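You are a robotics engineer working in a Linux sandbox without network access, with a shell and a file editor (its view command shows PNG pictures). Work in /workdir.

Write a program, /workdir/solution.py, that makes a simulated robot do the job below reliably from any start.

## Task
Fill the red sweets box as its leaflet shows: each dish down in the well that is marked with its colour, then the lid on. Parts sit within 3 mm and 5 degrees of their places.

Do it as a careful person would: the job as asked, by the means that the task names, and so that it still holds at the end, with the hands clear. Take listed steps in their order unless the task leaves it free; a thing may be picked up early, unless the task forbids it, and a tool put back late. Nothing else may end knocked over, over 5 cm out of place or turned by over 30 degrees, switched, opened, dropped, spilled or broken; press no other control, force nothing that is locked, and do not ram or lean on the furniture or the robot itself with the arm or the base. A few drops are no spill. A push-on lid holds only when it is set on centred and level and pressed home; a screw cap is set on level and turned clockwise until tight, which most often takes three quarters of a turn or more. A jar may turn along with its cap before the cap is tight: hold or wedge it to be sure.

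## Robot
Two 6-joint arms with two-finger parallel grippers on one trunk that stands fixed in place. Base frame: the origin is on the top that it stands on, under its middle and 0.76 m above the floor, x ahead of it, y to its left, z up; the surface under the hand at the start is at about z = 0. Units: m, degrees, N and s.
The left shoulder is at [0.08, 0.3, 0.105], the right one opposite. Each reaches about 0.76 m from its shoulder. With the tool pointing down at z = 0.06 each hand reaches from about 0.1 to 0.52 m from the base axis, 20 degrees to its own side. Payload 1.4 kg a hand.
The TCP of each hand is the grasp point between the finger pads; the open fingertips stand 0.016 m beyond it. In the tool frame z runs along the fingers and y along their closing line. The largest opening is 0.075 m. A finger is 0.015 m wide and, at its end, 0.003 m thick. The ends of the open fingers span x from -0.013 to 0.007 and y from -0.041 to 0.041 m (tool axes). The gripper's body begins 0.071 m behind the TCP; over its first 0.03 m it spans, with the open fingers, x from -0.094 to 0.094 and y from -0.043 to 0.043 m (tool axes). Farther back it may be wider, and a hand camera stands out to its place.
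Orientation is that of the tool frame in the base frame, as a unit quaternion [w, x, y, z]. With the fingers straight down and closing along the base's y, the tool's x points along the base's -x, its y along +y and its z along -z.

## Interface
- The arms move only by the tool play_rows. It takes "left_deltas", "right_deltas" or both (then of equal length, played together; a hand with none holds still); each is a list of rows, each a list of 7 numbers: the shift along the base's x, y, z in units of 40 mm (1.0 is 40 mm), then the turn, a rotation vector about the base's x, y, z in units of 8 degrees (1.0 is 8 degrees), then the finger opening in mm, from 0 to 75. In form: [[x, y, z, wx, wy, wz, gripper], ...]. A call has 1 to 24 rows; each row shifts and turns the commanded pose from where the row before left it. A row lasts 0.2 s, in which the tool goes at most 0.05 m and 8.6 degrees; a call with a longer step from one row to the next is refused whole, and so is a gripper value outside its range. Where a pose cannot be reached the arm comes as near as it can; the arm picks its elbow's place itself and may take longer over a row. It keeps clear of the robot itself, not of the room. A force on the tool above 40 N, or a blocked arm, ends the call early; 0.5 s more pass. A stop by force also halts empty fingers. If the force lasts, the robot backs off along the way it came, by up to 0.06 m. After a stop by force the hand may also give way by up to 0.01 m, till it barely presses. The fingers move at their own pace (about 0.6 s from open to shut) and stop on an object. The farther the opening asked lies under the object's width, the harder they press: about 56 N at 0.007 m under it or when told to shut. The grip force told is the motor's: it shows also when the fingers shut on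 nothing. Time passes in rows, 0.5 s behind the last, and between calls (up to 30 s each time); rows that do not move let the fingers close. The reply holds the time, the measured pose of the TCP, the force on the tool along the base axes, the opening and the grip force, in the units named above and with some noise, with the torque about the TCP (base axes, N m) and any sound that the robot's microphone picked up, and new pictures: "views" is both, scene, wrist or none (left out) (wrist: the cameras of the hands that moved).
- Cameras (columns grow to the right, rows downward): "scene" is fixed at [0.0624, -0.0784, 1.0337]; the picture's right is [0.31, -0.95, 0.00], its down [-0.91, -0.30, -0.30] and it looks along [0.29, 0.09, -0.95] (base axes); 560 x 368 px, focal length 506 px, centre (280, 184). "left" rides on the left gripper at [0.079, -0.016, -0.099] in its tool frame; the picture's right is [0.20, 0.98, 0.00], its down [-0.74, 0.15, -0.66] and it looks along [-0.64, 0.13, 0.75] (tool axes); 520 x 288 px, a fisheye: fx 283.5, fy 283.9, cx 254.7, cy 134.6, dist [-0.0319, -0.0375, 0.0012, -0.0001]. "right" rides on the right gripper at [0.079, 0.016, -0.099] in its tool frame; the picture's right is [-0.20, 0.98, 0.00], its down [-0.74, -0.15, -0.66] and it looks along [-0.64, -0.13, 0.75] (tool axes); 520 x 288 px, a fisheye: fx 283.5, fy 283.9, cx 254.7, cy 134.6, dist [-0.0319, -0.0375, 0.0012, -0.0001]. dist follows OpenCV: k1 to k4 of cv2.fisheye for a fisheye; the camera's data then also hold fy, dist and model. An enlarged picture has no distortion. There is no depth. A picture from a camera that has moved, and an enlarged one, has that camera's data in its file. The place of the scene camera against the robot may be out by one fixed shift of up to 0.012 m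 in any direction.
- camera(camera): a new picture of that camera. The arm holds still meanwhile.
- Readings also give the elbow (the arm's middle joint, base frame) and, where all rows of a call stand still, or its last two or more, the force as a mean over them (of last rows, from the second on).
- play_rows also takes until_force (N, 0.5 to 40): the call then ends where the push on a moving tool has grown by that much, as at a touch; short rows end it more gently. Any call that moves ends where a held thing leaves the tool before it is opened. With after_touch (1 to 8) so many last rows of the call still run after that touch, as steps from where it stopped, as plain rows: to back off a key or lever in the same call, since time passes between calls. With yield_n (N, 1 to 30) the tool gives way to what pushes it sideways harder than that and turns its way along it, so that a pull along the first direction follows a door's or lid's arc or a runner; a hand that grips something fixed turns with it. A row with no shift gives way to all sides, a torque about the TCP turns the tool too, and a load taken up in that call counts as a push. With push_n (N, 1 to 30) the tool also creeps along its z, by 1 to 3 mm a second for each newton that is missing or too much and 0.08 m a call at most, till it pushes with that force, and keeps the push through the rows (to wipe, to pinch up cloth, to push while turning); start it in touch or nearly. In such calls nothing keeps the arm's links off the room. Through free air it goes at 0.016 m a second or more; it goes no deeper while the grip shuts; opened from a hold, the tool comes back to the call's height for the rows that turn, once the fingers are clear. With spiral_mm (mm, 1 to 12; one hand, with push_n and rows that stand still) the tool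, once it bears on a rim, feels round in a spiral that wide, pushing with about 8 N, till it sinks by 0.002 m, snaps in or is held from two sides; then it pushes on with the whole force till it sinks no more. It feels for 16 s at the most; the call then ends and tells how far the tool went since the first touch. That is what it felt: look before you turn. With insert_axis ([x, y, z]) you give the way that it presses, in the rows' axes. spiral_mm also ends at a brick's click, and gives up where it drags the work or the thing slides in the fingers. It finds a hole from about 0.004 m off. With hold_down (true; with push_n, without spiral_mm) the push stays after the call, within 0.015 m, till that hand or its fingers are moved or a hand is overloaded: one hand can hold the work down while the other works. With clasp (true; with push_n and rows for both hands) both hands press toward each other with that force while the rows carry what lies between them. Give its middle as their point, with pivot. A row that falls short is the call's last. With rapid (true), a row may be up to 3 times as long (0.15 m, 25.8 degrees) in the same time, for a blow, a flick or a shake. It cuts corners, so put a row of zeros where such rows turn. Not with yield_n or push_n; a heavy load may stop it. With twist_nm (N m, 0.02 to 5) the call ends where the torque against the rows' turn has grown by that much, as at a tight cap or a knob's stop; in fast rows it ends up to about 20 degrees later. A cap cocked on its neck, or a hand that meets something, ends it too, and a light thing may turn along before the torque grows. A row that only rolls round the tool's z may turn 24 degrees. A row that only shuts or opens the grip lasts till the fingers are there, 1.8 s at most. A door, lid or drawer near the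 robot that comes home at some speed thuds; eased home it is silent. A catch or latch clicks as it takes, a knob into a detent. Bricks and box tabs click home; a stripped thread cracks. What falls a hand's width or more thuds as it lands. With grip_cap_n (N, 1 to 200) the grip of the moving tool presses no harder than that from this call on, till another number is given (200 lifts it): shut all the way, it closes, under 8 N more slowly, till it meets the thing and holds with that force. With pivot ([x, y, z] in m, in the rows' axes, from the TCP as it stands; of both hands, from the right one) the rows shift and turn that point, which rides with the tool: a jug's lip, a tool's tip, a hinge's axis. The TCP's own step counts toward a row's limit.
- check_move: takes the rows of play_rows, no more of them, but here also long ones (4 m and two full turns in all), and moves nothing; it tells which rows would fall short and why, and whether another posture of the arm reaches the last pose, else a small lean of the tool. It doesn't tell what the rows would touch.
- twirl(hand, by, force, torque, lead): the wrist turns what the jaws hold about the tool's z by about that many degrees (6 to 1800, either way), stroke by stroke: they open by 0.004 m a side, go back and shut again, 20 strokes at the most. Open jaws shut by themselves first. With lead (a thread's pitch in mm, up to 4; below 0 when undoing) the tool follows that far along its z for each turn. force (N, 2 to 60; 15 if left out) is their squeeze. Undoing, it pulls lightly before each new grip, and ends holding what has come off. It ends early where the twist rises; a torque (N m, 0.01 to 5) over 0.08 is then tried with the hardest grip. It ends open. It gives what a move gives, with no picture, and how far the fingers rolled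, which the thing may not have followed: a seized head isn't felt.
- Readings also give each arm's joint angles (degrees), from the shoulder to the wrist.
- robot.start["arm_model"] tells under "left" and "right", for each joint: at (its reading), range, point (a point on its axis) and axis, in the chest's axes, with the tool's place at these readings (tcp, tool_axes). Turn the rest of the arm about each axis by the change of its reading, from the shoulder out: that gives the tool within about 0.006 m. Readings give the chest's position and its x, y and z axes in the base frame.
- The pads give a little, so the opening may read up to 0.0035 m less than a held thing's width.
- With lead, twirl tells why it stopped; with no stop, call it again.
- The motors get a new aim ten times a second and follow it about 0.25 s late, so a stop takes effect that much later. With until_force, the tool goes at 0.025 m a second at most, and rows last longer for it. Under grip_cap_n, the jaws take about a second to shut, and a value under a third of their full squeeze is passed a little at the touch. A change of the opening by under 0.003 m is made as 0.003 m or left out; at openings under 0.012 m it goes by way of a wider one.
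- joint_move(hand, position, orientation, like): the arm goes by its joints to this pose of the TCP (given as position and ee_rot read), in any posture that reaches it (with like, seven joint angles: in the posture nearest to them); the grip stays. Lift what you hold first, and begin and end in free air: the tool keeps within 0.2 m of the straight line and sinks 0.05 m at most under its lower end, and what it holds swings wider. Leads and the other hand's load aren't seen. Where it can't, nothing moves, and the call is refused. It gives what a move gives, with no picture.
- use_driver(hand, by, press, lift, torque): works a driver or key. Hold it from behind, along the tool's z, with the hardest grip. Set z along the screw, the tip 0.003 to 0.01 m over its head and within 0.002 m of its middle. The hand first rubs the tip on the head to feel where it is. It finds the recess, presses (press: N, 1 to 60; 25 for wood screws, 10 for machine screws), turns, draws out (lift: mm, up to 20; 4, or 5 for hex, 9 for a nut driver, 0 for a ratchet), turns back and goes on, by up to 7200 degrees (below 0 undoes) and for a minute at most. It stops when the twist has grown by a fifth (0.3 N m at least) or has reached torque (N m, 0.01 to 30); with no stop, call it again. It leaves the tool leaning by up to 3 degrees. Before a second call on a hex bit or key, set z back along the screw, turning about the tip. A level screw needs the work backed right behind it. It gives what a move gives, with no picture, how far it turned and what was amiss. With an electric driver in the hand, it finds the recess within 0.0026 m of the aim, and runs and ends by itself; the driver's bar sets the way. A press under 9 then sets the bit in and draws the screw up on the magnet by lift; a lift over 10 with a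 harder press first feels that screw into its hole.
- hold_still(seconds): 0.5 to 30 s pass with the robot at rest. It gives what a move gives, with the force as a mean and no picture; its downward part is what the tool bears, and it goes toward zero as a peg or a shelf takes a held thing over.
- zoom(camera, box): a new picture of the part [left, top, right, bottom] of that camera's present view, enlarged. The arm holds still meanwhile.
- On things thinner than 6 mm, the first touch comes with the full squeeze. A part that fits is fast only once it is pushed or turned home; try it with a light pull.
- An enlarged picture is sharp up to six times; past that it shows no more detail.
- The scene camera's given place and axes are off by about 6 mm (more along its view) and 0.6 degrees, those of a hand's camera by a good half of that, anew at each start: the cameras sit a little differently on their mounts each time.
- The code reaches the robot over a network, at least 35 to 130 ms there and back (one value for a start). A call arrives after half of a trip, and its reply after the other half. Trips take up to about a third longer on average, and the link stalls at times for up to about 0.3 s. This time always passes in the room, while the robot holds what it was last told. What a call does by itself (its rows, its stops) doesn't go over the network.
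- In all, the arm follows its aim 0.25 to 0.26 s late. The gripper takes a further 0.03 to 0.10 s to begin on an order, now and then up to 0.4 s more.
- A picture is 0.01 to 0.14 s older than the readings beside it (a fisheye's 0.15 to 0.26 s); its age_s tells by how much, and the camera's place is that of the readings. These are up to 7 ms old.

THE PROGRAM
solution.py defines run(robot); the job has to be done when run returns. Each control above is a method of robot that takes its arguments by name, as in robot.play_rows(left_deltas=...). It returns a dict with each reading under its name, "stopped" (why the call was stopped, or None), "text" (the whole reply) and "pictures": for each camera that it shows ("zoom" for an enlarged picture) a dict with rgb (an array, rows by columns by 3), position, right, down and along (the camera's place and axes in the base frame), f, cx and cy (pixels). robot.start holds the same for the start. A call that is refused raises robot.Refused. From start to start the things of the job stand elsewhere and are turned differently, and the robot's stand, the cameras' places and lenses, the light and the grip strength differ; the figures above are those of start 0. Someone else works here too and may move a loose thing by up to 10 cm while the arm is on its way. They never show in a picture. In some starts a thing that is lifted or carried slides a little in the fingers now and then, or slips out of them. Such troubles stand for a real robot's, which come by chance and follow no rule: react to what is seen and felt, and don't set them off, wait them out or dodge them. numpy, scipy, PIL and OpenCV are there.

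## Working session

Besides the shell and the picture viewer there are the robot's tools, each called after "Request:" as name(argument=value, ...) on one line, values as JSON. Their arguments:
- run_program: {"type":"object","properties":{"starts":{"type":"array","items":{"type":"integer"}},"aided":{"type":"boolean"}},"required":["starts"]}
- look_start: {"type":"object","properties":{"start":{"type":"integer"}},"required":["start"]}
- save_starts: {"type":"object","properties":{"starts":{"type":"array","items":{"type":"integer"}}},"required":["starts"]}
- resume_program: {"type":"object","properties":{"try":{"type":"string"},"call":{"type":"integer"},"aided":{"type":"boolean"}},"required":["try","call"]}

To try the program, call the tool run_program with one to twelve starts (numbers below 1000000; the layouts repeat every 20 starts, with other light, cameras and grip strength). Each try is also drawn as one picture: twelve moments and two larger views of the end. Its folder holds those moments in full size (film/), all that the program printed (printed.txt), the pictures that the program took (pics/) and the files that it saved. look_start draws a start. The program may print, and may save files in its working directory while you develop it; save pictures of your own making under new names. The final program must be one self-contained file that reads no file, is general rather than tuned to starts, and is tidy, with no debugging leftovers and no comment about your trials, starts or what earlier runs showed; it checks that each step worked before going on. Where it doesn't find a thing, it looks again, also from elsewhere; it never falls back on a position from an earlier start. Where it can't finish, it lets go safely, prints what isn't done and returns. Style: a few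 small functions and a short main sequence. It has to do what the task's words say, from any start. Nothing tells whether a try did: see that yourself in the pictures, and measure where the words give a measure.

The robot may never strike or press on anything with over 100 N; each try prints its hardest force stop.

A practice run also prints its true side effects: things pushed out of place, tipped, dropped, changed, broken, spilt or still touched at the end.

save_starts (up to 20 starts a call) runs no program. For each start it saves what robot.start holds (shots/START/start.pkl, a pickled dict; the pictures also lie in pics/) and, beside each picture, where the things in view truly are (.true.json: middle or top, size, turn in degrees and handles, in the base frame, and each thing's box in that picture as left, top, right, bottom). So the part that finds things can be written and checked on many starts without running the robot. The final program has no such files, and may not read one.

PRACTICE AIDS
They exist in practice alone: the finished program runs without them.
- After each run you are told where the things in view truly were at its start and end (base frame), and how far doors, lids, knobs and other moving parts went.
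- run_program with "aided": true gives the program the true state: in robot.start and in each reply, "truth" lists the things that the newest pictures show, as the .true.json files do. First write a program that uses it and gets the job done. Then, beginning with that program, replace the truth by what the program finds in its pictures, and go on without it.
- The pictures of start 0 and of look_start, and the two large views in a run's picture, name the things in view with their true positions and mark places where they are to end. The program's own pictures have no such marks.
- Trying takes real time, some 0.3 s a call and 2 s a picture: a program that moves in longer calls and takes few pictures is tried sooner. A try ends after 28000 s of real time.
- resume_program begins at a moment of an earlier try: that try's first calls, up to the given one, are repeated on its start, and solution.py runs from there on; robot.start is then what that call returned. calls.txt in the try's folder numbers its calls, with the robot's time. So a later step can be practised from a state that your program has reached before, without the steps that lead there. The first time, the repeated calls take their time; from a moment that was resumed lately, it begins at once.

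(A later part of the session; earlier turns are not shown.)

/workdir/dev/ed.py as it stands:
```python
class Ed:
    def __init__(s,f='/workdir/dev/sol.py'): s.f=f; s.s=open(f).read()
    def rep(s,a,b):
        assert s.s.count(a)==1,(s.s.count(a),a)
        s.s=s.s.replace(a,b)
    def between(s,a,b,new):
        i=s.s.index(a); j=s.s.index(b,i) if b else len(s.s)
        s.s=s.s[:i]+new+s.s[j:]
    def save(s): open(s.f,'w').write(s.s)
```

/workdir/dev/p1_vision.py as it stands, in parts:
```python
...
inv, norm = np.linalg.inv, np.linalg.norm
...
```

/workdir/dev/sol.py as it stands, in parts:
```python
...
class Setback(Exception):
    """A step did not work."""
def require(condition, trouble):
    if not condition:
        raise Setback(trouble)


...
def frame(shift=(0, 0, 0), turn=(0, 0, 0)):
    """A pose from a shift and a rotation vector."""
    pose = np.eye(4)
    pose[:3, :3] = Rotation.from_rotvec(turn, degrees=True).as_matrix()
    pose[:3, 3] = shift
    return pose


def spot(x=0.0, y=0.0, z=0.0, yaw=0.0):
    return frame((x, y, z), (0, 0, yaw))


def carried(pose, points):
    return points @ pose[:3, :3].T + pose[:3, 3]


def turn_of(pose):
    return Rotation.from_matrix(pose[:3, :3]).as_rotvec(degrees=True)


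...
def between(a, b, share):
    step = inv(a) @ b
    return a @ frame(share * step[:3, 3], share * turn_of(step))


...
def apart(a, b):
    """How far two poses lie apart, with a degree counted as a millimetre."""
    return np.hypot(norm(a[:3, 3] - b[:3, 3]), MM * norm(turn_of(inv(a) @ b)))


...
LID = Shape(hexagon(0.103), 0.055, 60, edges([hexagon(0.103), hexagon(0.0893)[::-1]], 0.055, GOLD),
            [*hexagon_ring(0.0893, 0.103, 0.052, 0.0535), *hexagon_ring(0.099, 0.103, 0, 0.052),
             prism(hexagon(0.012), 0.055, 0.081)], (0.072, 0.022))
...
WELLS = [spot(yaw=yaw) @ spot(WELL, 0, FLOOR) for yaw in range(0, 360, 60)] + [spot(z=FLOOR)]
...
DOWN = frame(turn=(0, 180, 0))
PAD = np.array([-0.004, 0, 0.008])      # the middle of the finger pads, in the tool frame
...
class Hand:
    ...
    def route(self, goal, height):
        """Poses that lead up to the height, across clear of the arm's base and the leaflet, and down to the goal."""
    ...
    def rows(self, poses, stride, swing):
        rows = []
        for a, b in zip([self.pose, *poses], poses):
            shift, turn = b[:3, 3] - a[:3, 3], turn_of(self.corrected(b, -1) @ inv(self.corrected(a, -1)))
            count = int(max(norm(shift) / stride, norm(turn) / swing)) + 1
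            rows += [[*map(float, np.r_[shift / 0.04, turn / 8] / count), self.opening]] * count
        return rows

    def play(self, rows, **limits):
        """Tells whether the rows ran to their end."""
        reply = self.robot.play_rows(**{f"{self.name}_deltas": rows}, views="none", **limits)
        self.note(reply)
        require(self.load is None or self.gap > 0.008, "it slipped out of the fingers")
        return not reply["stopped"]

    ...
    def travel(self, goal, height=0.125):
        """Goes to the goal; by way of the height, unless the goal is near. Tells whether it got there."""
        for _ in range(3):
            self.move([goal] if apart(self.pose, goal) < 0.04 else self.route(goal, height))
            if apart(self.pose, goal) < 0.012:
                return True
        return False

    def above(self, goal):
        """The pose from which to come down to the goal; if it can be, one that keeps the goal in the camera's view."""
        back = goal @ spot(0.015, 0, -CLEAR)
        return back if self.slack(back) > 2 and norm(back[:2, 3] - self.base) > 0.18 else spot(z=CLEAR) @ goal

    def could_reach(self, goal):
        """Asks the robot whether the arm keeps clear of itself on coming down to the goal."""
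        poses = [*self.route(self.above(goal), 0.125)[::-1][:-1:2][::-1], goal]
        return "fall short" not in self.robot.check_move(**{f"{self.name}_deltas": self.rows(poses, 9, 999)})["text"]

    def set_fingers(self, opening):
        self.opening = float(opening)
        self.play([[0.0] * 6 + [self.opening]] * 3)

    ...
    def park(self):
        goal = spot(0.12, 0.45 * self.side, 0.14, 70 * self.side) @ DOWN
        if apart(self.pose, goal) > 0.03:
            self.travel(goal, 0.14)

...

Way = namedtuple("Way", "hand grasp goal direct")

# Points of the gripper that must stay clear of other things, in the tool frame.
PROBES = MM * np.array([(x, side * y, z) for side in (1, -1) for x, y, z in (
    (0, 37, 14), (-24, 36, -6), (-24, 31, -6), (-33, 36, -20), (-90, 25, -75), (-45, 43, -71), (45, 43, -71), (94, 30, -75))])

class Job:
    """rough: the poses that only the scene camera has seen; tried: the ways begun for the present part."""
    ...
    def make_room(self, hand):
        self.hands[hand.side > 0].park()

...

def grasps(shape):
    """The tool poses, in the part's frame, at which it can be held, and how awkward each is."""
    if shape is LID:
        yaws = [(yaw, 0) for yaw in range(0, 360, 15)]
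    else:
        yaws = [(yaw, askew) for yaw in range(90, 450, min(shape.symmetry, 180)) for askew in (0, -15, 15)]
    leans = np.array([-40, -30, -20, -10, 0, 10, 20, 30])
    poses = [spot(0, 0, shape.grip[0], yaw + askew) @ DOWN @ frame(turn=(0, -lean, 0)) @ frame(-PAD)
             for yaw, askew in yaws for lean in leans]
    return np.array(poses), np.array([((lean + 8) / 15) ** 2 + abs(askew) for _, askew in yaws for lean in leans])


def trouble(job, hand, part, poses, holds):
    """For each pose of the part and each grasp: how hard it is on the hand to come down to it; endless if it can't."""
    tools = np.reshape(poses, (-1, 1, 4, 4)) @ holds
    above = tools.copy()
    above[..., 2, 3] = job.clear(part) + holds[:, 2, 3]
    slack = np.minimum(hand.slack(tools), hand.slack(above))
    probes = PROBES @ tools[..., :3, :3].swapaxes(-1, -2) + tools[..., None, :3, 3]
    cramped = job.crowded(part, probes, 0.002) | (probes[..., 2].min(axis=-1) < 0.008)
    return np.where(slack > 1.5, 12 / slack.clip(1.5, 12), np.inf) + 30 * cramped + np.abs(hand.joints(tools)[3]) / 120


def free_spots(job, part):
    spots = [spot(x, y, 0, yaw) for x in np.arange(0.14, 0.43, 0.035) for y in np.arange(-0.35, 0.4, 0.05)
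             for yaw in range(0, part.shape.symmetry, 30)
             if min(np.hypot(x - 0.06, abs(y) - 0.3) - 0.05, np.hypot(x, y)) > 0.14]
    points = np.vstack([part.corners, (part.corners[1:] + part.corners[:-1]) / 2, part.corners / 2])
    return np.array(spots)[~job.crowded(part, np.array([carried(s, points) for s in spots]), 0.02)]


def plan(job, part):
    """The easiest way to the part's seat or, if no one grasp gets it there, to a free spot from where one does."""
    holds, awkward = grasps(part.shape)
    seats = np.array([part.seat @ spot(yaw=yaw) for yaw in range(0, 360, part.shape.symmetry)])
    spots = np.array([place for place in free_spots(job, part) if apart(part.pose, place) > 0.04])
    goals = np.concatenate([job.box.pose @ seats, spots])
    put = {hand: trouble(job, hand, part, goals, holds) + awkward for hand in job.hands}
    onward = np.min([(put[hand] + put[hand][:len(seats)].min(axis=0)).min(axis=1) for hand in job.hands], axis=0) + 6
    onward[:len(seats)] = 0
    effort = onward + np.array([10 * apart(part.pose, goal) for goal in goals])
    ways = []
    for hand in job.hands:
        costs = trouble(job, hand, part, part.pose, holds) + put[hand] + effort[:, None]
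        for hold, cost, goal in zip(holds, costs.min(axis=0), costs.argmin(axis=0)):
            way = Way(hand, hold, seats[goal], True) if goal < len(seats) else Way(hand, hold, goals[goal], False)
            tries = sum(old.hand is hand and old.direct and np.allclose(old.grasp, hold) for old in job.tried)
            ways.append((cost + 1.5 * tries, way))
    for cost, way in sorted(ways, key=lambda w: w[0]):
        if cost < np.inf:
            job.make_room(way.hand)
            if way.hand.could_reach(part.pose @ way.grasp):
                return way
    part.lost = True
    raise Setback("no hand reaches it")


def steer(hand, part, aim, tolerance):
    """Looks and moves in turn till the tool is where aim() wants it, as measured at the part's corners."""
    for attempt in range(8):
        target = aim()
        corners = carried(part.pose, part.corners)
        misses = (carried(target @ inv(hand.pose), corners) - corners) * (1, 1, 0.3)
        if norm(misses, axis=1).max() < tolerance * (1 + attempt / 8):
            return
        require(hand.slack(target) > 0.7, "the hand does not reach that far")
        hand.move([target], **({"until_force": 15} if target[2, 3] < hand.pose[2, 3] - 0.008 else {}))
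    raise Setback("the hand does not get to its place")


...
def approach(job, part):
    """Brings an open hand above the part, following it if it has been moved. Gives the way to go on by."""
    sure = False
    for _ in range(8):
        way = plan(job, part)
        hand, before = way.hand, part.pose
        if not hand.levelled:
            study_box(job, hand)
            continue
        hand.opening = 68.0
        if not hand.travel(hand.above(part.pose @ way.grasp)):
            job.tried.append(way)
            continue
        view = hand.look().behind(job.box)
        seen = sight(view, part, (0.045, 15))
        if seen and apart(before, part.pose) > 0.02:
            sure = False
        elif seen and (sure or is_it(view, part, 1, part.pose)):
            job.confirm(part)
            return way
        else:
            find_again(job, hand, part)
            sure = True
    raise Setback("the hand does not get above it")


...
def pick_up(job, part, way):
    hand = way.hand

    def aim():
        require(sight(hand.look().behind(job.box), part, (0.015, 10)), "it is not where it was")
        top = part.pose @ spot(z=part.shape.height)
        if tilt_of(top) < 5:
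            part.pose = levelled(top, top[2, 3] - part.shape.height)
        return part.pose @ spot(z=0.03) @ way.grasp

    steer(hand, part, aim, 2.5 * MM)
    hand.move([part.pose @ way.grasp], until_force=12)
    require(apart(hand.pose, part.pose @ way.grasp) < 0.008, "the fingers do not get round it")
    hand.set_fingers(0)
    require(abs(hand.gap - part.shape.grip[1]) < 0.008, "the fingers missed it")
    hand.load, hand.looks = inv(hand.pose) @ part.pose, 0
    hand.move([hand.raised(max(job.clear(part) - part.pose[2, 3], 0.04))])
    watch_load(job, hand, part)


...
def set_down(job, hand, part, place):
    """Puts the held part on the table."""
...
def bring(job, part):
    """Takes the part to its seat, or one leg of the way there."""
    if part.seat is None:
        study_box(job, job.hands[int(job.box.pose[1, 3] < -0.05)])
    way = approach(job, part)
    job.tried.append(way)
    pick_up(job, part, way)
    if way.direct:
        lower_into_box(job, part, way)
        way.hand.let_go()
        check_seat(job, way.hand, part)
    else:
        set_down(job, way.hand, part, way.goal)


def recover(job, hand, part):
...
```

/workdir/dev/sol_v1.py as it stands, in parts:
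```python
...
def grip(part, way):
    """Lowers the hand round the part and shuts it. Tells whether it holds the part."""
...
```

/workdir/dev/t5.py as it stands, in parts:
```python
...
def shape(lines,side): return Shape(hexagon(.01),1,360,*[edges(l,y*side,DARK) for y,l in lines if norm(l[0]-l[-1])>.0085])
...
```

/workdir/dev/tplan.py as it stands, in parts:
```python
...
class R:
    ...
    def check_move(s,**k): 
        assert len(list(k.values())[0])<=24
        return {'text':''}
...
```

```bash
cd /workdir; grep -B22 -A8 "SETBACK bring the fingers missed" runs/015_start106/log.txt | cut -c1-200 | sed 's/^ *//'; echo; grep -B25 -A6 "SETBACK bring it is not where" runs/015_start107/log.txt | cut -c1-200 | sed 's/^ *//'; echo;  grep -B6 -A28 "SETBACK bring it slipped" runs/015_start107/log.txt | cut -c1-250 | sed 's/^ *//'
```

```text
[126 154s] sight box True (353.9,5.0,-4.2 yaw -2.9 tilt 0.8,0.2) shares 0.91 REL (-0.1,-0.4,0.6 yaw 0.0 tilt 0.1,-0.1) 
[127 155s] left 3 rows d [0. 0. 0.] [0. 0. 0.] -> [327.5  63.2  41. ] F [1.7, 0.3, 0.5] gap 0.0655  
[128 156s] left 2 rows d [ 0.  0. 50.] [-0.  0. -0.] -> [328.3  61.6  92.9] F [0.0, -0.4, -0.2] gap 0.0655  
[128 156s] > check_seat 
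[129 156s] sight green True (324.0,62.6,10.5 yaw 116.8 tilt 0.4,-0.9) shares 1.00  
[129 156s] sight box True (352.6,5.6,-1.8 yaw -3.2 tilt 0.9,0.4) shares 0.95 REL (-0.4,-0.2,-0.8 yaw -0.0 tilt 0.4,0.1) 
[129 156s] < bring ('green', '(-0.3,-0.6,0.0 yaw -0.1 tilt 0.0,0.0)')
[129 156s] > bring yellow
[130 156s] < plan left direct=True grasp yaw -105 lean 20 goal (32.2,-55.7,12.0 yaw -60.0 tilt 0.0,0.0)
[131 162s] left 24 rows d [165.5 280.3  12.3] [ 9.1 -5.9 56.7] -> [494.9 345.3 103.4] F [-2.1, 0.2, -0.1] gap 0.0684  
[132 162s] sight yellow True (495.7,345.7,-7.2 yaw 5.5 tilt -0.8,-1.9) shares 0.95  
[132 162s] is_it yellow True rim 0.79 1.00 [0.11, 0.82, 0.08]
[132 162s] > pick_up 
[132 162s] > steer 
[133 162s] sight yellow True (495.2,345.5,-7.1 yaw 5.5 tilt -0.8,-2.1) shares 0.97  
[134 165s] left 2 rows d [ -0.6   1.5 -46.2] [-0.2 -0.  -3.7] -> [494.4 348.3  57.7] F [2.6, -1.0, 1.1] gap 0.0684 {'until_force': 15} 
[135 165s] sight yellow True (495.3,345.0,-6.5 yaw 5.7 tilt 1.3,0.9) shares 1.00  
[136 166s] left 1 rows d [ 1.6 -2.9  0.1] [-0.1 -0.1  0. ] -> [496.6 345.6  58.1] F [-2.6, 0.5, -0.7] gap 0.0684  
[137 166s] sight yellow True (497.5,341.6,-7.6 yaw 5.0 tilt -1.6,-2.5) shares 0.92  
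[138 167s] left 2 rows d [ -0.3  -2.3 -31.4] [-0.1  0.  -0.5] -> [496.9 344.3  28.3] F [1.6, -0.4, 4.1] gap 0.0684 {'until_force': 12} 
[139 169s] left 3 rows d [0. 0. 0.] [0. 0. 0.] -> [497.4 344.9  28.5] F [0.7, 0.0, 3.6] gap 0.064  
[139 169s] ! SETBACK pick_up the fingers missed it
[139 169s] ! SETBACK bring the fingers missed it
[140 170s] left 3 rows d [0. 0. 0.] [0. 0. 0.] -> [496.3 343.3  26.3] F [0.1, 0.6, 0.4] gap 0.0741  
[141 171s] left 2 rows d [ 0.  0. 50.] [ 0. -0.  0.] -> [497.  343.5  73.8] F [-1.9, 0.9, -0.1] gap 0.0741  
[141 171s] > find_again 
[142 176s] left 22 rows d [-65.5  -7.5  67.6] [-17.7 -12.7 106.4] -> [430.4 333.6 144.5] F [-2.7, -0.5, -1.0] gap 0.0741  
[143 176s] < find_again ('(497.9,341.5,-0.7 yaw 5.1 tilt 0.8,-1.3)', None)
[143 176s] > check_seat 
[144 176s] sight yellow True (496.3,341.5,-1.9 yaw 5.2 tilt 0.9,-0.9) shares 1.00  
[144 176s] sight box False (352.6,5.6,-1.8 yaw -3.2 tilt 0.9,0.4) shares 0.00 0.12 0.00 0.00 0.00  

[63 86s] > set_down 
[64 90s] left 12 rows d [  -4.3 -123.5    1.4] [ 1.6 -4.2 43.6] -> [203.7 145.4 106. ] F [-0.2, 0.1, -2.0] gap 0.0552  
[65 90s] sight white True (206.7,150.1,66.0 yaw -29.9 tilt -0.6,0.1) shares 0.87  
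[65 90s] < watch_load reset (206.7,150.1,66.0 yaw -29.9 tilt -0.6,0.1)
[66 94s] left 3 rows d [ -0.2  -0.3 -71. ] [ 0.5 -0.4 -0. ] -> [202.5 146.1  37.9] F [0.0, 0.9, -1.2] gap 0.0552 {'until_force': 8} stopped in row 3 (left hand): the force on the tool changed by a
[67 95s] left 3 rows d [0. 0. 0.] [0. 0. 0.] -> [203.5 145.8  37.7] F [0.2, 0.5, 0.1] gap 0.0652  
[68 96s] left 2 rows d [ 0.  0. 50.] [-0. -0.  0.] -> [204.3 144.6  88.3] F [0.5, 0.5, -1.1] gap 0.0652  
[68 96s] < bring ('white', 'None')
[68 96s] > bring white
[69 102s] left 24 rows d [-84.3 305.4  54.9] [-4.9  2.6 10. ] -> [120.6 450.4 143.7] F [0.4, 0.2, 0.1] gap 0.0652  
[70 102s] < plan right direct=True grasp yaw 90 lean -20 goal (64.3,0.0,12.0 yaw 0.0 tilt 0.0,0.0)
[70 102s] > study_box right
[71 107s] right 24 rows d [153.7 324.5   0.6] [-2.9 -6.8 91.2] -> [ 271.9 -125.8  139.2] F [-0.4, -1.6, -0.9] gap 0.0752  
[72 109s] right 6 rows d [40.4 85.4  0. ] [ 1.2 -1.8 24. ] -> [312.5 -41.9 138.9] F [-1.6, -1.2, -1.1] gap 0.0752  
[73 109s] sight box True (353.9,9.1,4.4 yaw -1.0 tilt 1.3,-0.6) shares 0.96  
[73 109s] < study_box (None, array([-0.5,  1.3,  0. ]), -2.8, array([ 78.1,  21.6, -98.5]), array([20.4, -4.3,  0. ]), [60, 0, 180, 120, -60, -120, 0])
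[74 109s] < plan right direct=True grasp yaw 90 lean -20 goal (64.3,0.0,12.0 yaw 0.0 tilt 0.0,0.0)
[75 114s] right 16 rows d [-128.   153.4  -45.3] [ 9.6 -6.1 14.5] -> [184.5 113.   94.9] F [0.8, 0.7, 1.0] gap 0.068  
[76 114s] sight white True (195.6,153.9,5.8 yaw -30.2 tilt 1.2,0.6) shares 0.63 0.98 0.80 0.68 0.79  
[76 114s] is_it white True rim 0.93 0.93 [-0.01, -0.02, 0.04]
[76 114s] > pick_up 
[76 114s] > steer 
[77 114s] sight white False (195.6,153.9,5.8 yaw -30.2 tilt 1.2,0.6) shares 0.12 0.55 0.53 0.46 0.50  
[77 114s] ! SETBACK steer it is not where it was
[77 114s] ! SETBACK pick_up it is not where it was
[77 114s] ! SETBACK bring it is not where it was
[77 114s] > bring white
[78 120s] right 24 rows d [  63.2 -356.9   47.9] [ -3.5  12.8 -89.6] -> [ 248.1 -243.2  141.2] F [-0.5, -0.4, -0.8] gap 0.068  
[79 124s] right 15 rows d [-127.7 -206.1    0. ] [  3.6   3.9 -40.5] -> [ 120.7 -451.6  142.7] F [1.0, -1.0, 0.5] gap 0.068  
[80 124s] < plan left direct=True grasp yaw -90 lean -20 goal (64.3,0.0,12.0 yaw 0.0 tilt 0.0,0.0)
[81 129s] left 24 rows d [ 123.1 -228.8  -15.5] [  -4.8  -10.4 -153.6] -> [244.2 222.7 127.9] F [0.9, -0.9, 0.0] gap 0.0684  
[82 131s] left 6 rows d [-25.8 -31.5 -27.4] [ -4.1   2.1 -36.4] -> [218.9 190.2 100.9] F [1.9, 0.4, 1.2] gap 0.0684  

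[149 224s] left 3 rows d [ 0.   0.  65.5] [-0.  0. -0.] -> [168.6 377.8 107.6] F [-0.8, -0.8, -0.3] gap 0.0116  stopped in row 3 (left hand): the held thing left the tool; the commanded pose is now the measured one stopped in row 3 (left hand): t
[150 224s] sight green True (168.0,383.4,59.5 yaw -71.2 tilt 5.0,-1.4) shares 0.40 0.47 0.51 0.46 0.47 0.77 0.34 0.29 0.78 0.77 0.32  
[150 224s] < watch_load reset (168.0,383.4,59.5 yaw -71.2 tilt 5.0,-1.4)
[150 224s] > lower_into_box 
[151 230s] left 24 rows d [ 130.4 -259.5   10.2] [   1.4    4.5 -141.6] -> [298.3 119.6 117.1] F [-0.4, -0.5, 0.6] gap 0.0  
[151 230s] ! SETBACK lower_into_box it slipped out of the fingers
[151 230s] ! SETBACK bring it slipped out of the fingers
[152 231s] left 1 rows d [0.  0.  0.9] [ 0. -0.  0.] -> [298.7 118.3 118.3] F [-0.6, 2.4, -0.8] gap 0.0  
[153 232s] left 3 rows d [0. 0. 0.] [0. 0. 0.] -> [298.6 118.  118.4] F [0.0, 0.5, 0.3] gap 0.01  
[154 234s] left 2 rows d [ 0.   0.  36.4] [-0.  0. -0.] -> [299.3 118.  154.8] F [-0.4, 1.3, -0.8] gap 0.01  
[154 234s] > find_again 
[155 238s] left 15 rows d [-46.1  37.8 -11.6] [-20.4  -7.2  85.6] -> [252.2 156.  143.4] F [0.8, -0.6, 1.1] gap 0.0748  
[157 243s] left 13 rows d [ -6.6 -64.7  -0.2] [ 1.5 -3.9 60.2] -> [246.3  91.6 143.5] F [-0.1, 0.6, -0.3] gap 0.0748  
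[159 250s] left 19 rows d [66.6 89.9 -0.3] [  -3.1    7.4 -120. ] -> [313.8 181.2 142.3] F [-1.4, -0.2, -0.5] gap 0.0748  
[161 258s] left 24 rows d [ -44.4 -114.9    0.9] [  2.3  -8.5 159.3] -> [269.   67.  144.3] F [-1.0, 1.4, -1.0] gap 0.0748  
[162 259s] left 1 rows d [-0.  0.  0.] [ 0. -0.  0.] -> [269.1  66.9 144.3] F [0.2, -0.3, -0.1] gap 0.0748  
[164 267s] left 24 rows d [65.6 74.3 -1.1] [  -1.1    8.6 -156.5] -> [335.3 141.2 143. ] F [2.0, -0.9, 0.8] gap 0.0748  
[165 269s] left 7 rows d [17.9 20.3  0. ] [ -1.7   1.5 -42.7] -> [354.  161.7 142.3] F [0.4, 0.2, 0.3] gap 0.0748  
[166 269s] ! SETBACK find_again it is not where it was
[167 277s] left 24 rows d [-137.9  263.3    0.9] [  7.6   0.2 162. ] -> [214.7 424.9 143. ] F [0.6, 0.0, 0.7] gap 0.0748  
[168 279s] left 8 rows d [-96.1  25.    0. ] [-0.9  1.3 44.3] -> [120.6 451.6 143.1] F [1.1, 0.3, 0.4] gap 0.0748  
[177 279s] < survey box(362.5,6.0,5.9 yaw -1.2 tilt 0.4,-0.9) green(181.9,393.7,0.0 yaw -70.6 tilt 0.0,0.0) yellow(495.2,354.2,0.0 yaw -15.2 tilt 0.0,0.0) brown(345.7,351.6,0.0 yaw -4.8 tilt 0.0,0.0) pink(475.2,-158.5,0.0 yaw 8.4 tilt 0.0,0.0) lid(31
[177 279s] > bring green
[178 279s] check left hand would fall short: row 4 (row 4: the arm would meet the robot's body; short by 0.018 m and 0.0 degrees; no clear posture 
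[179 279s] < plan left direct=True grasp yaw 90 lean 10 goal (-32.1,55.7,12.0 yaw 120.0 tilt 0.0,0.0)
[180 290s] left 13 rows d [ 58.8 -58.7 -37.4] [ -8.2   6.7 -50.1] -> [177.8 393.7 106.7] F [1.0, 0.1, -0.2] gap 0.0676  
[181 290s] sight green True (170.2,383.5,4.0 yaw -71.3 tilt -0.6,0.7) shares 0.32 1.00 1.00 0.37 1.00  
[181 290s] is_it green True rim 1.00 1.00 [-0.3, 0.52, -0.28]
[181 290s] > pick_up 
[181 290s] > steer 
[182 290s] sight green True (170.2,383.8,4.4 yaw -71.3 tilt -0.9,1.1) shares 1.00  
[183 292s] left 2 rows d [ -9.4 -11.1 -36.6] [ 0.4 -0.1 -0.8] -> [168.8 381.7  70.8] F [0.0, 0.5, 0.6] gap 0.0676 {'until_force': 15} 
[184 292s] sight green True (170.8,383.5,4.4 yaw -71.2 tilt -1.1,0.9) shares 1.00  
[185 294s] left 2 rows d [  0.3   0.7 -30.7] [-0.2 -0.2  0.1] -> [168.2 382.   39.7] F [1.0, -0.8, -0.1] gap 0.0676 {'until_force': 12} 
[186 296s] left 3 rows d [0. 0. 0.] [0. 0. 0.] -> [168.5 382.2  39.2] F [0.1, -0.1, 0.1] gap 0.0552  
```

```bash
cd /workdir/dev; cat > /tmp/e2.py <<'EOF'
import sys; sys.path.insert(0,'/workdir/dev')
from ed import *
e=Ed()
e.between('    def could_reach(self, goal):','    def set_fingers','''    def could_reach(self, goal, margin):
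        """Asks the robot whether the arm keeps clear of itself down to the goal, and by the margin beyond."""
        inward = (self.base - goal[:2, 3]) / norm(self.base - goal[:2, 3])
        poses = [*self.route(self.above(goal), 0.125)[::-1][:-1:2][::-1], goal, spot(*margin * inward, -margin / 2) @ goal]
        return "fall short" not in self.robot.check_move(**{f"{self.name}_deltas": self.rows(poses, 9, 999)})["text"]

''')
e.rep('''        require(self.load is None or self.gap > 0.008, "it slipped out of the fingers")
''','''        empty = self.gap < 0.008 or "left the tool" in str(reply["stopped"])
        require(self.load is None or not empty, "it slipped out of the fingers")
''')
e.rep('''Way = namedtuple("Way", "hand grasp goal direct")
''','''# grasp and hold: the tool's pose in the part's frame before the fingers shut and after they have squared it.
Way = namedtuple("Way", "hand grasp hold goal direct")
''')
e.between('def grasps(shape):','def trouble','''def grasps(shape, askew=0, aslant=0):
    """The tool poses, in the part's frame, at which it can be taken, and how awkward each is.

    askew and aslant: how far the fingers' closing line is off square with the part's sides, sideways and upward.
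    """
    yaws = range(0, 360, 15) if shape is LID else range(90, 450, min(shape.symmetry, 180))
    yaws, leans = np.array(list(product(yaws, range(-40, 31, 10)))).T
    poses = [spot(0, 0, shape.grip[0], yaw + askew) @ frame(turn=(aslant, 0, 0)) @ frame(turn=(0, 180 - lean, 0)) @ frame(-PAD)
             for yaw, lean in zip(yaws, leans)]
    return np.array(poses), ((leans + 8) / 15) ** 2 + abs(askew) + 1.5 * abs(aslant)


''')
e.between('def plan(job, part):','def steer','''def ways(job, part):
    """The ways to the part's seat, or to a free spot from where one grasp gets it there, each behind its cost."""
    holds, awkward = grasps(part.shape)
    seats = np.array([part.seat @ spot(yaw=yaw) for yaw in range(0, 360, part.shape.symmetry)])
    spots = np.array([place for place in free_spots(job, part) if apart(part.pose, place) > 0.04])
    goals = np.concatenate([job.box.pose @ seats, spots])
    put = {hand: trouble(job, hand, part, goals, holds) for hand in job.hands}
    onward = np.min([(cost + cost[:len(seats)].min(axis=0) + awkward).min(axis=1) for cost in put.values()], axis=0) + 6
    onward[:len(seats)] = 0
    effort = onward + np.array([10 * apart(part.pose, goal) for goal in goals])
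    slants = (0,) if part is job.lid else (0, -15, 15)
    for hand, askew, aslant in product(job.hands, slants, slants):
        takes, awkward = grasps(part.shape, askew, aslant)
        costs = trouble(job, hand, part, part.pose, takes) + awkward + put[hand] + effort[:, None]
        costs[:len(seats)] += np.inf if aslant else 0       # such a grip sits too deep for a well
        for grasp, hold, cost, goal in zip(takes, holds, costs.min(axis=0), costs.argmin(axis=0)):
            tries = sum(old.hand is hand and np.allclose(old.grasp, grasp) for old in job.tried)
            direct = goal < len(seats)
            yield cost + 1.5 * tries, Way(hand, grasp, hold, (seats if direct else goals)[goal], direct)


def plan(job, part):
    """The easiest way on which the arm keeps clear of itself, with room to spare if that can be had."""
    options = [(cost + extra, margin, way) for cost, way in ways(job, part) if cost < np.inf
               for extra, margin in ((0, 0.005), (25, 0))]
    for _, margin, way in sorted(options, key=lambda option: option[0]):
        job.make_room(way.hand)
        if way.hand.could_reach(part.pose @ way.grasp, margin):
            return way
    part.lost = True
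    raise Setback("no hand reaches it")


''')
e.rep('''    require(abs(hand.gap - part.shape.grip[1]) < 0.008, "the fingers missed it")
    hand.load, hand.looks = inv(hand.pose) @ part.pose, 0
''','''    require(abs(hand.gap - part.shape.grip[1]) < 0.01, "the fingers missed it")
    hand.load, hand.looks = inv(hand.pose) @ part.pose @ way.grasp @ inv(way.hold), 0
''')
e.rep('''        set_down(job, way.hand, part, way.goal)
''','''        set_down(job, way.hand, part, way.goal)
        job.tried.pop()
''')
e.rep("hand.opening = 68.0","hand.opening = 68.0 if np.allclose(way.grasp, way.hold) else 74.0")
e.save()
EOF
python3 /tmp/e2.py; cat tplan.py; python3 - <<'EOF'
import sys; sys.path.insert(0,'/workdir/dev')
import sol, sol_v3, numpy as np
a=sol.grasps(sol.OUTER_DISH)[0]; b=sol_v3.grasps(sol_v3.OUTER_DISH)[0]
print(np.allclose(a[:8],b[:8]), np.allclose(sol.grasps(sol.OUTER_DISH,-15)[0][:8],b[8:16]))
EOF
```

```text
from sol import *
import pickle,json,glob,time,sys
NAMES = {'red': 'melon seed dish', 'white': 'coconut dish', 'orange': 'kumquat dish', 'green': 'winter melon dish', 'yellow': 'ginger dish','brown': 'tamarind dish', 'pink': 'lotus seed dish', 'lid': 'sweets box lid', 'box': 'sweets box base'}
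class R:
    def __init__(s,st): s.start=st
    def check_move(s,**k): 
        assert len(list(k.values())[0])<=24
        return {'text':''}
for s in range(20):
    st=pickle.load(open(f'../shots/{s}/start.pkl','rb')); th={}
    for f in glob.glob(f'../shots/{s}/pics/*.true.json'):
        for t in json.load(open(f))['things']: th[t['name']]=t
    job=Job(R(st)); job.make_room=lambda h:None
    for p in job.loose():
        t=th.get(NAMES[p.name]); p.pose=spot(*t['centre'][:2],0,t['yaw']+90) if t else spot(.18,.36); p.lost=False
    for d,w in zip(job.dishes,(1,0,3,2,5,4,6)): d.seat=WELLS[w]
    out=[];t0=time.time()
    for p in (*job.dishes,job.lid):
        o=p.name[:2]+':'
        for i in range(3):
            try: w=plan(job,p)
            except Setback: o+='NONE';break
            g=job.box.pose@w.goal if w.direct else w.goal
            h=np.array([w.grasp])
            o+=f"{w.hand.name[0].upper()}{np.degrees(np.arcsin(w.grasp[2,0])):.0f}[{trouble(job,w.hand,p,p.pose,h)[0,0]:.0f},{trouble(job,w.hand,p,g,h)[0,0]:.0f}]"
            H=w.hand; rec=[]
            def trav(goal,height):
                r=H.route(goal,height); rec.extend(r); H.pose=goal
            H.travel=trav; H.pose=spot(0.12, 0.45 * H.side, 0.14, 70 * H.side) @ DOWN
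            trav(H.above(p.pose@w.grasp),.125); e=min(H.slack(np.array(rec))); rec.clear()
            H.pose=spot(z=job.clear(p))@p.pose@w.grasp; H.load=inv(w.grasp); carry(job,H,p,g); r=np.array(rec)
            tl=max(tilt_of(x@H.load) for x in r); sp=sum(norm(turn_of(inv(a)@b)) for a,b in zip(r,r[1:])); low=min(carried(x@H.load,p.corners)[:,2].min() for x in r)
            if tl>4 or sp>150 or min(e,H.slack(r).min())<1: o+=f"<tilt{tl:.0f} spin{sp:.0f} sl{e:.0f},{H.slack(r).min():.0f} low{low*1e3:.0f}>"
            if w.direct: job.settle(p,w.goal);break
            p.pose=w.goal;o+=f"({g[0,3]:.2f},{g[1,3]:.2f})"
        out.append(o)
    print(s,*out,f'{time.time()-t0:.1f}s')
True True
```

```bash
cd /workdir/dev; cat > /tmp/e3.py <<'EOF'
import sys; sys.path.insert(0,'/workdir/dev')
from ed import *
e=Ed()
e.rep("hand.opening = 68.0 if np.allclose(way.grasp, way.hold) else 74.0","hand.opening = 70.0")
e.rep("(0, 37, 14), (-24, 36, -6), (-24, 31, -6), (-33, 36, -20),","(0, 38, 14), (-24, 37, -6), (-24, 31, -6), (-33, 37, -20),")
e.save()
EOF
python3 /tmp/e3.py; sed -i 's/h=np.array(\[w.grasp\])/h=np.array([w.grasp]); hh=np.array([w.hold]); o+="" if np.allclose(h,hh) else "*"/; s/trouble(job,w.hand,p,g,h)/trouble(job,w.hand,p,g,hh)/; s/H.pose=spot(z=job.clear(p))@p.pose@w.grasp; H.load=inv(w.grasp)/H.pose=spot(z=job.clear(p))@p.pose@w.grasp; H.load=inv(w.hold)/' tplan.py; python3 tplan.py | cut -c1-260
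```

```text
0 re:L-10[2,1] wh:R-20[1,2] or:L-0[4,2]<tilt0 spin188 sl2,4 low70> gr:L-0[1,2] ye:L30[2,4] br:L-10[1,2] pi:R-10[1,1] li:R-20[1,1] 1.6s
1 re:L-10[1,1] wh:L-20[1,2] or:L10[1,1](0.21,0.15)L-0[2,2] gr:L10[2,2]<tilt0 spin240 sl7,8 low70> ye:L30[2,3] br:L-10[2,2] pi:R-10[2,1] li:R-20[1,1] 1.8s
2 re:L-10[2,1] wh:L-20[2,2] or:L-0[1,2] gr:L-0[1,2] ye:L10[2,2](0.21,0.10)R-10[1,1] br:L-10[1,2] pi:R-10[2,1] li:R-20[1,1] 2.0s
3 re:L10[2,2]<tilt0 spin220 sl7,2 low70> wh:L-0[1,1] or:L-10[6,2] gr:L-0[1,1] ye:L-10[2,1] br:L10[2,2] pi:R-10[3,1] li:R-10[1,2] 1.7s
4 re:L-10[2,1] wh:L-20[1,2] or:L-0[2,2]<tilt0 spin163 sl7,9 low70> gr:L10[2,2]<tilt0 spin237 sl7,7 low70> ye:L30[2,3] br:L-10[2,2] pi:R-10[2,1] li:R-20[1,1] 1.9s
5 re:L-10[2,1] wh:L-20[1,2] or:L-0[6,2]<tilt0 spin191 sl3,3 low70> gr:L-0[1,2] ye:L30[2,3] br:L-10[2,2] pi:R-10[2,1] li:R-20[1,1] 1.9s
6 re:L-10[2,1] wh:R-20[2,2] or:L-0[4,2]<tilt0 spin188 sl2,4 low70> gr:L10[1,2] ye:L10[3,2](0.21,0.10)R-10[1,1] br:L-10[2,2] pi:R-10[2,1] li:R-20[1,1] 1.9s
7 re:L-10[2,1] wh:L10[1,2](0.21,0.15)R-20[1,2] or:L-0[2,2]<tilt0 spin181 sl7,9 low70> gr:L10[1,2]<tilt0 spin171 sl5,9 low70> ye:L30[2,3] br:L-10[2,2] pi:R-10[2,1] li:R-20[1,1] 2.0s
8 re:L-10[2,1] wh:L-20[1,2] or:L-0[2,2]<tilt0 spin168 sl7,9 low70> gr:L-0[1,2] ye:L30[2,3] br:L-10[2,2] pi:R-10[1,1] li:R-20[1,1] 1.8s
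9 re:L-10[2,1] wh:L-0[1,1](0.18,0.05)R-20[2,2] or:L-0[3,2]<tilt0 spin191 sl4,5 low70> gr:L10[1,2] ye:L30[2,3] br:L-10[5,2] pi:R-10[2,1] li:R-20[1,1] 1.9s
10 re:L10[2,1]<tilt0 spin210 sl7,5 low70> wh:L-0[1,1] or:L-0[2,2] gr:L-0[1,1] ye:L-0[1,2](0.42,0.30)L-0[2,1] br:L10[2,2] pi:L20[3,2] li:R-10[1,2] 1.7s
11 re:L-10[2,1] wh:L-20[1,2] or:L-0[3,2]<tilt0 spin183 sl5,7 low70> gr:L10[2,2]<tilt0 spin240 sl7,8 low70> ye:*L30[2,3] br:L-10[2,2] pi:R-10[2,1] li:R-20[1,1] 2.0s
12 re:L-10[2,1] wh:L-20[2,2] or:L-0[2,2]<tilt0 spin175 sl7,9 low70> gr:L-0[1,2] ye:L20[5,7] br:L-10[2,2] pi:R-10[1,1] li:R-20[1,1] 1.7s
13 re:L-10[2,1] wh:R-20[1,2] or:L-0[3,2]<tilt0 spin182 sl5,6 low70> gr:L10[2,2]<tilt0 spin227 sl7,8 low70> ye:L10[2,2](0.21,0.10)R-10[1,1] br:L-10[2,2] pi:R-10[2,1] li:R-20[1,1] 2.0s
14 re:L-10[2,1] wh:R-20[1,2] or:L-0[2,2]<tilt0 spin152 sl7,9 low70> gr:L10[1,2]<tilt0 spin159 sl7,6 low70> ye:L30[2,3] br:L-10[1,2] pi:R-10[1,1] li:R-20[1,1] 1.8s
15 re:L-10[2,1] wh:L-20[1,2] or:L-0[2,2]<tilt0 spin174 sl7,9 low70> gr:L10[2,2] ye:L30[2,3] br:L-10[2,2] pi:R-10[2,1] li:R-20[1,1] 1.6s
16 re:L-10[2,1] wh:L-20[1,2] or:L-0[2,2]<tilt0 spin179 sl7,9 low70> gr:L10[2,2]<tilt0 spin240 sl7,8 low70> ye:L30[2,3] br:L-0[1,1](0.14,0.05)R-0[1,2] pi:R-10[2,1] li:R-20[1,1] 2.1s
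17 re:L-10[2,1] wh:R-20[1,2] or:L-0[2,2]<tilt0 spin174 sl7,9 low70> gr:L10[1,2]<tilt0 spin156 sl5,10 low70> ye:L30[2,3] br:L-10[2,2] pi:R-10[2,1] li:R-20[1,1] 1.8s
18 re:L-10[2,1] wh:L10[1,1](0.18,0.10)R-20[2,2] or:L-0[2,2] gr:L-0[1,2] ye:L30[2,3] br:L10[1,2](0.35,0.20)L-10[2,2] pi:R-10[1,1] li:R-20[1,1] 2.0s
19 re:L-10[2,1] wh:L-20[1,2] or:L-0[3,2]<tilt0 spin175 sl3,3 low70> gr:L10[2,2]<tilt0 spin215 sl7,9 low70> ye:L30[5,2](0.21,0.10)R-10[1,1] br:L-10[2,2] pi:R-10[2,1] li:R-20[1,1] 2.1s
```

```bash
cd /workdir; cat > dev/probe.py <<'EOF'


def run(robot):
    import pickle, re
    job = Job(robot); hand = job.hands[0]
    for h in job.hands: h.park()
    hand.travel(spot(0.3, 0.1, 0.125, -30) @ DOWN)
    job.make_room = lambda h: None
    job.hands = [hand]
    rng = np.random.default_rng(int(robot.start['pictures']['scene']['rgb'].sum()))
    job.box.pose, job.box.lost = spot(0.355, 0), False
    part = job.dishes[3]; part.seat = WELLS[2]; part.lost = False
    cr = hand.could_reach; n = [0, 0]
    def could(g, m): n[0] += 1; n[1] = m; return cr(g, m)
    hand.could_reach = could
    done = 0
    while done < 8:
        r, b, yaw = rng.uniform(.105, .13), rng.uniform(-60, 60), rng.uniform(0, 360)
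        part.pose = spot(.06, .3, 0, b) @ spot(r, 0, 0, yaw)
        if carried(part.pose, part.corners)[:, 0].min() < 0.105: continue
        done += 1; n[0] = 0
        try:
            w = plan(job, part); sk = turn_of(w.grasp @ inv(w.hold))
            res = f"direct {w.direct} askew {sk[2]:.0f} aslant {norm(sk[:2]):.0f} lean {np.degrees(np.arcsin(w.hold[2,0])):.0f} margin {n[1]}"
        except Setback: res = 'NONE'
        print(f"P r {r:.3f} b {b:.0f} roll {(yaw + 180) % 180 - 90:.0f} checks {n[0]} {res}")
EOF
cat dev/sol.py dev/probe.py > solution.py
```

```text
(no output)
```

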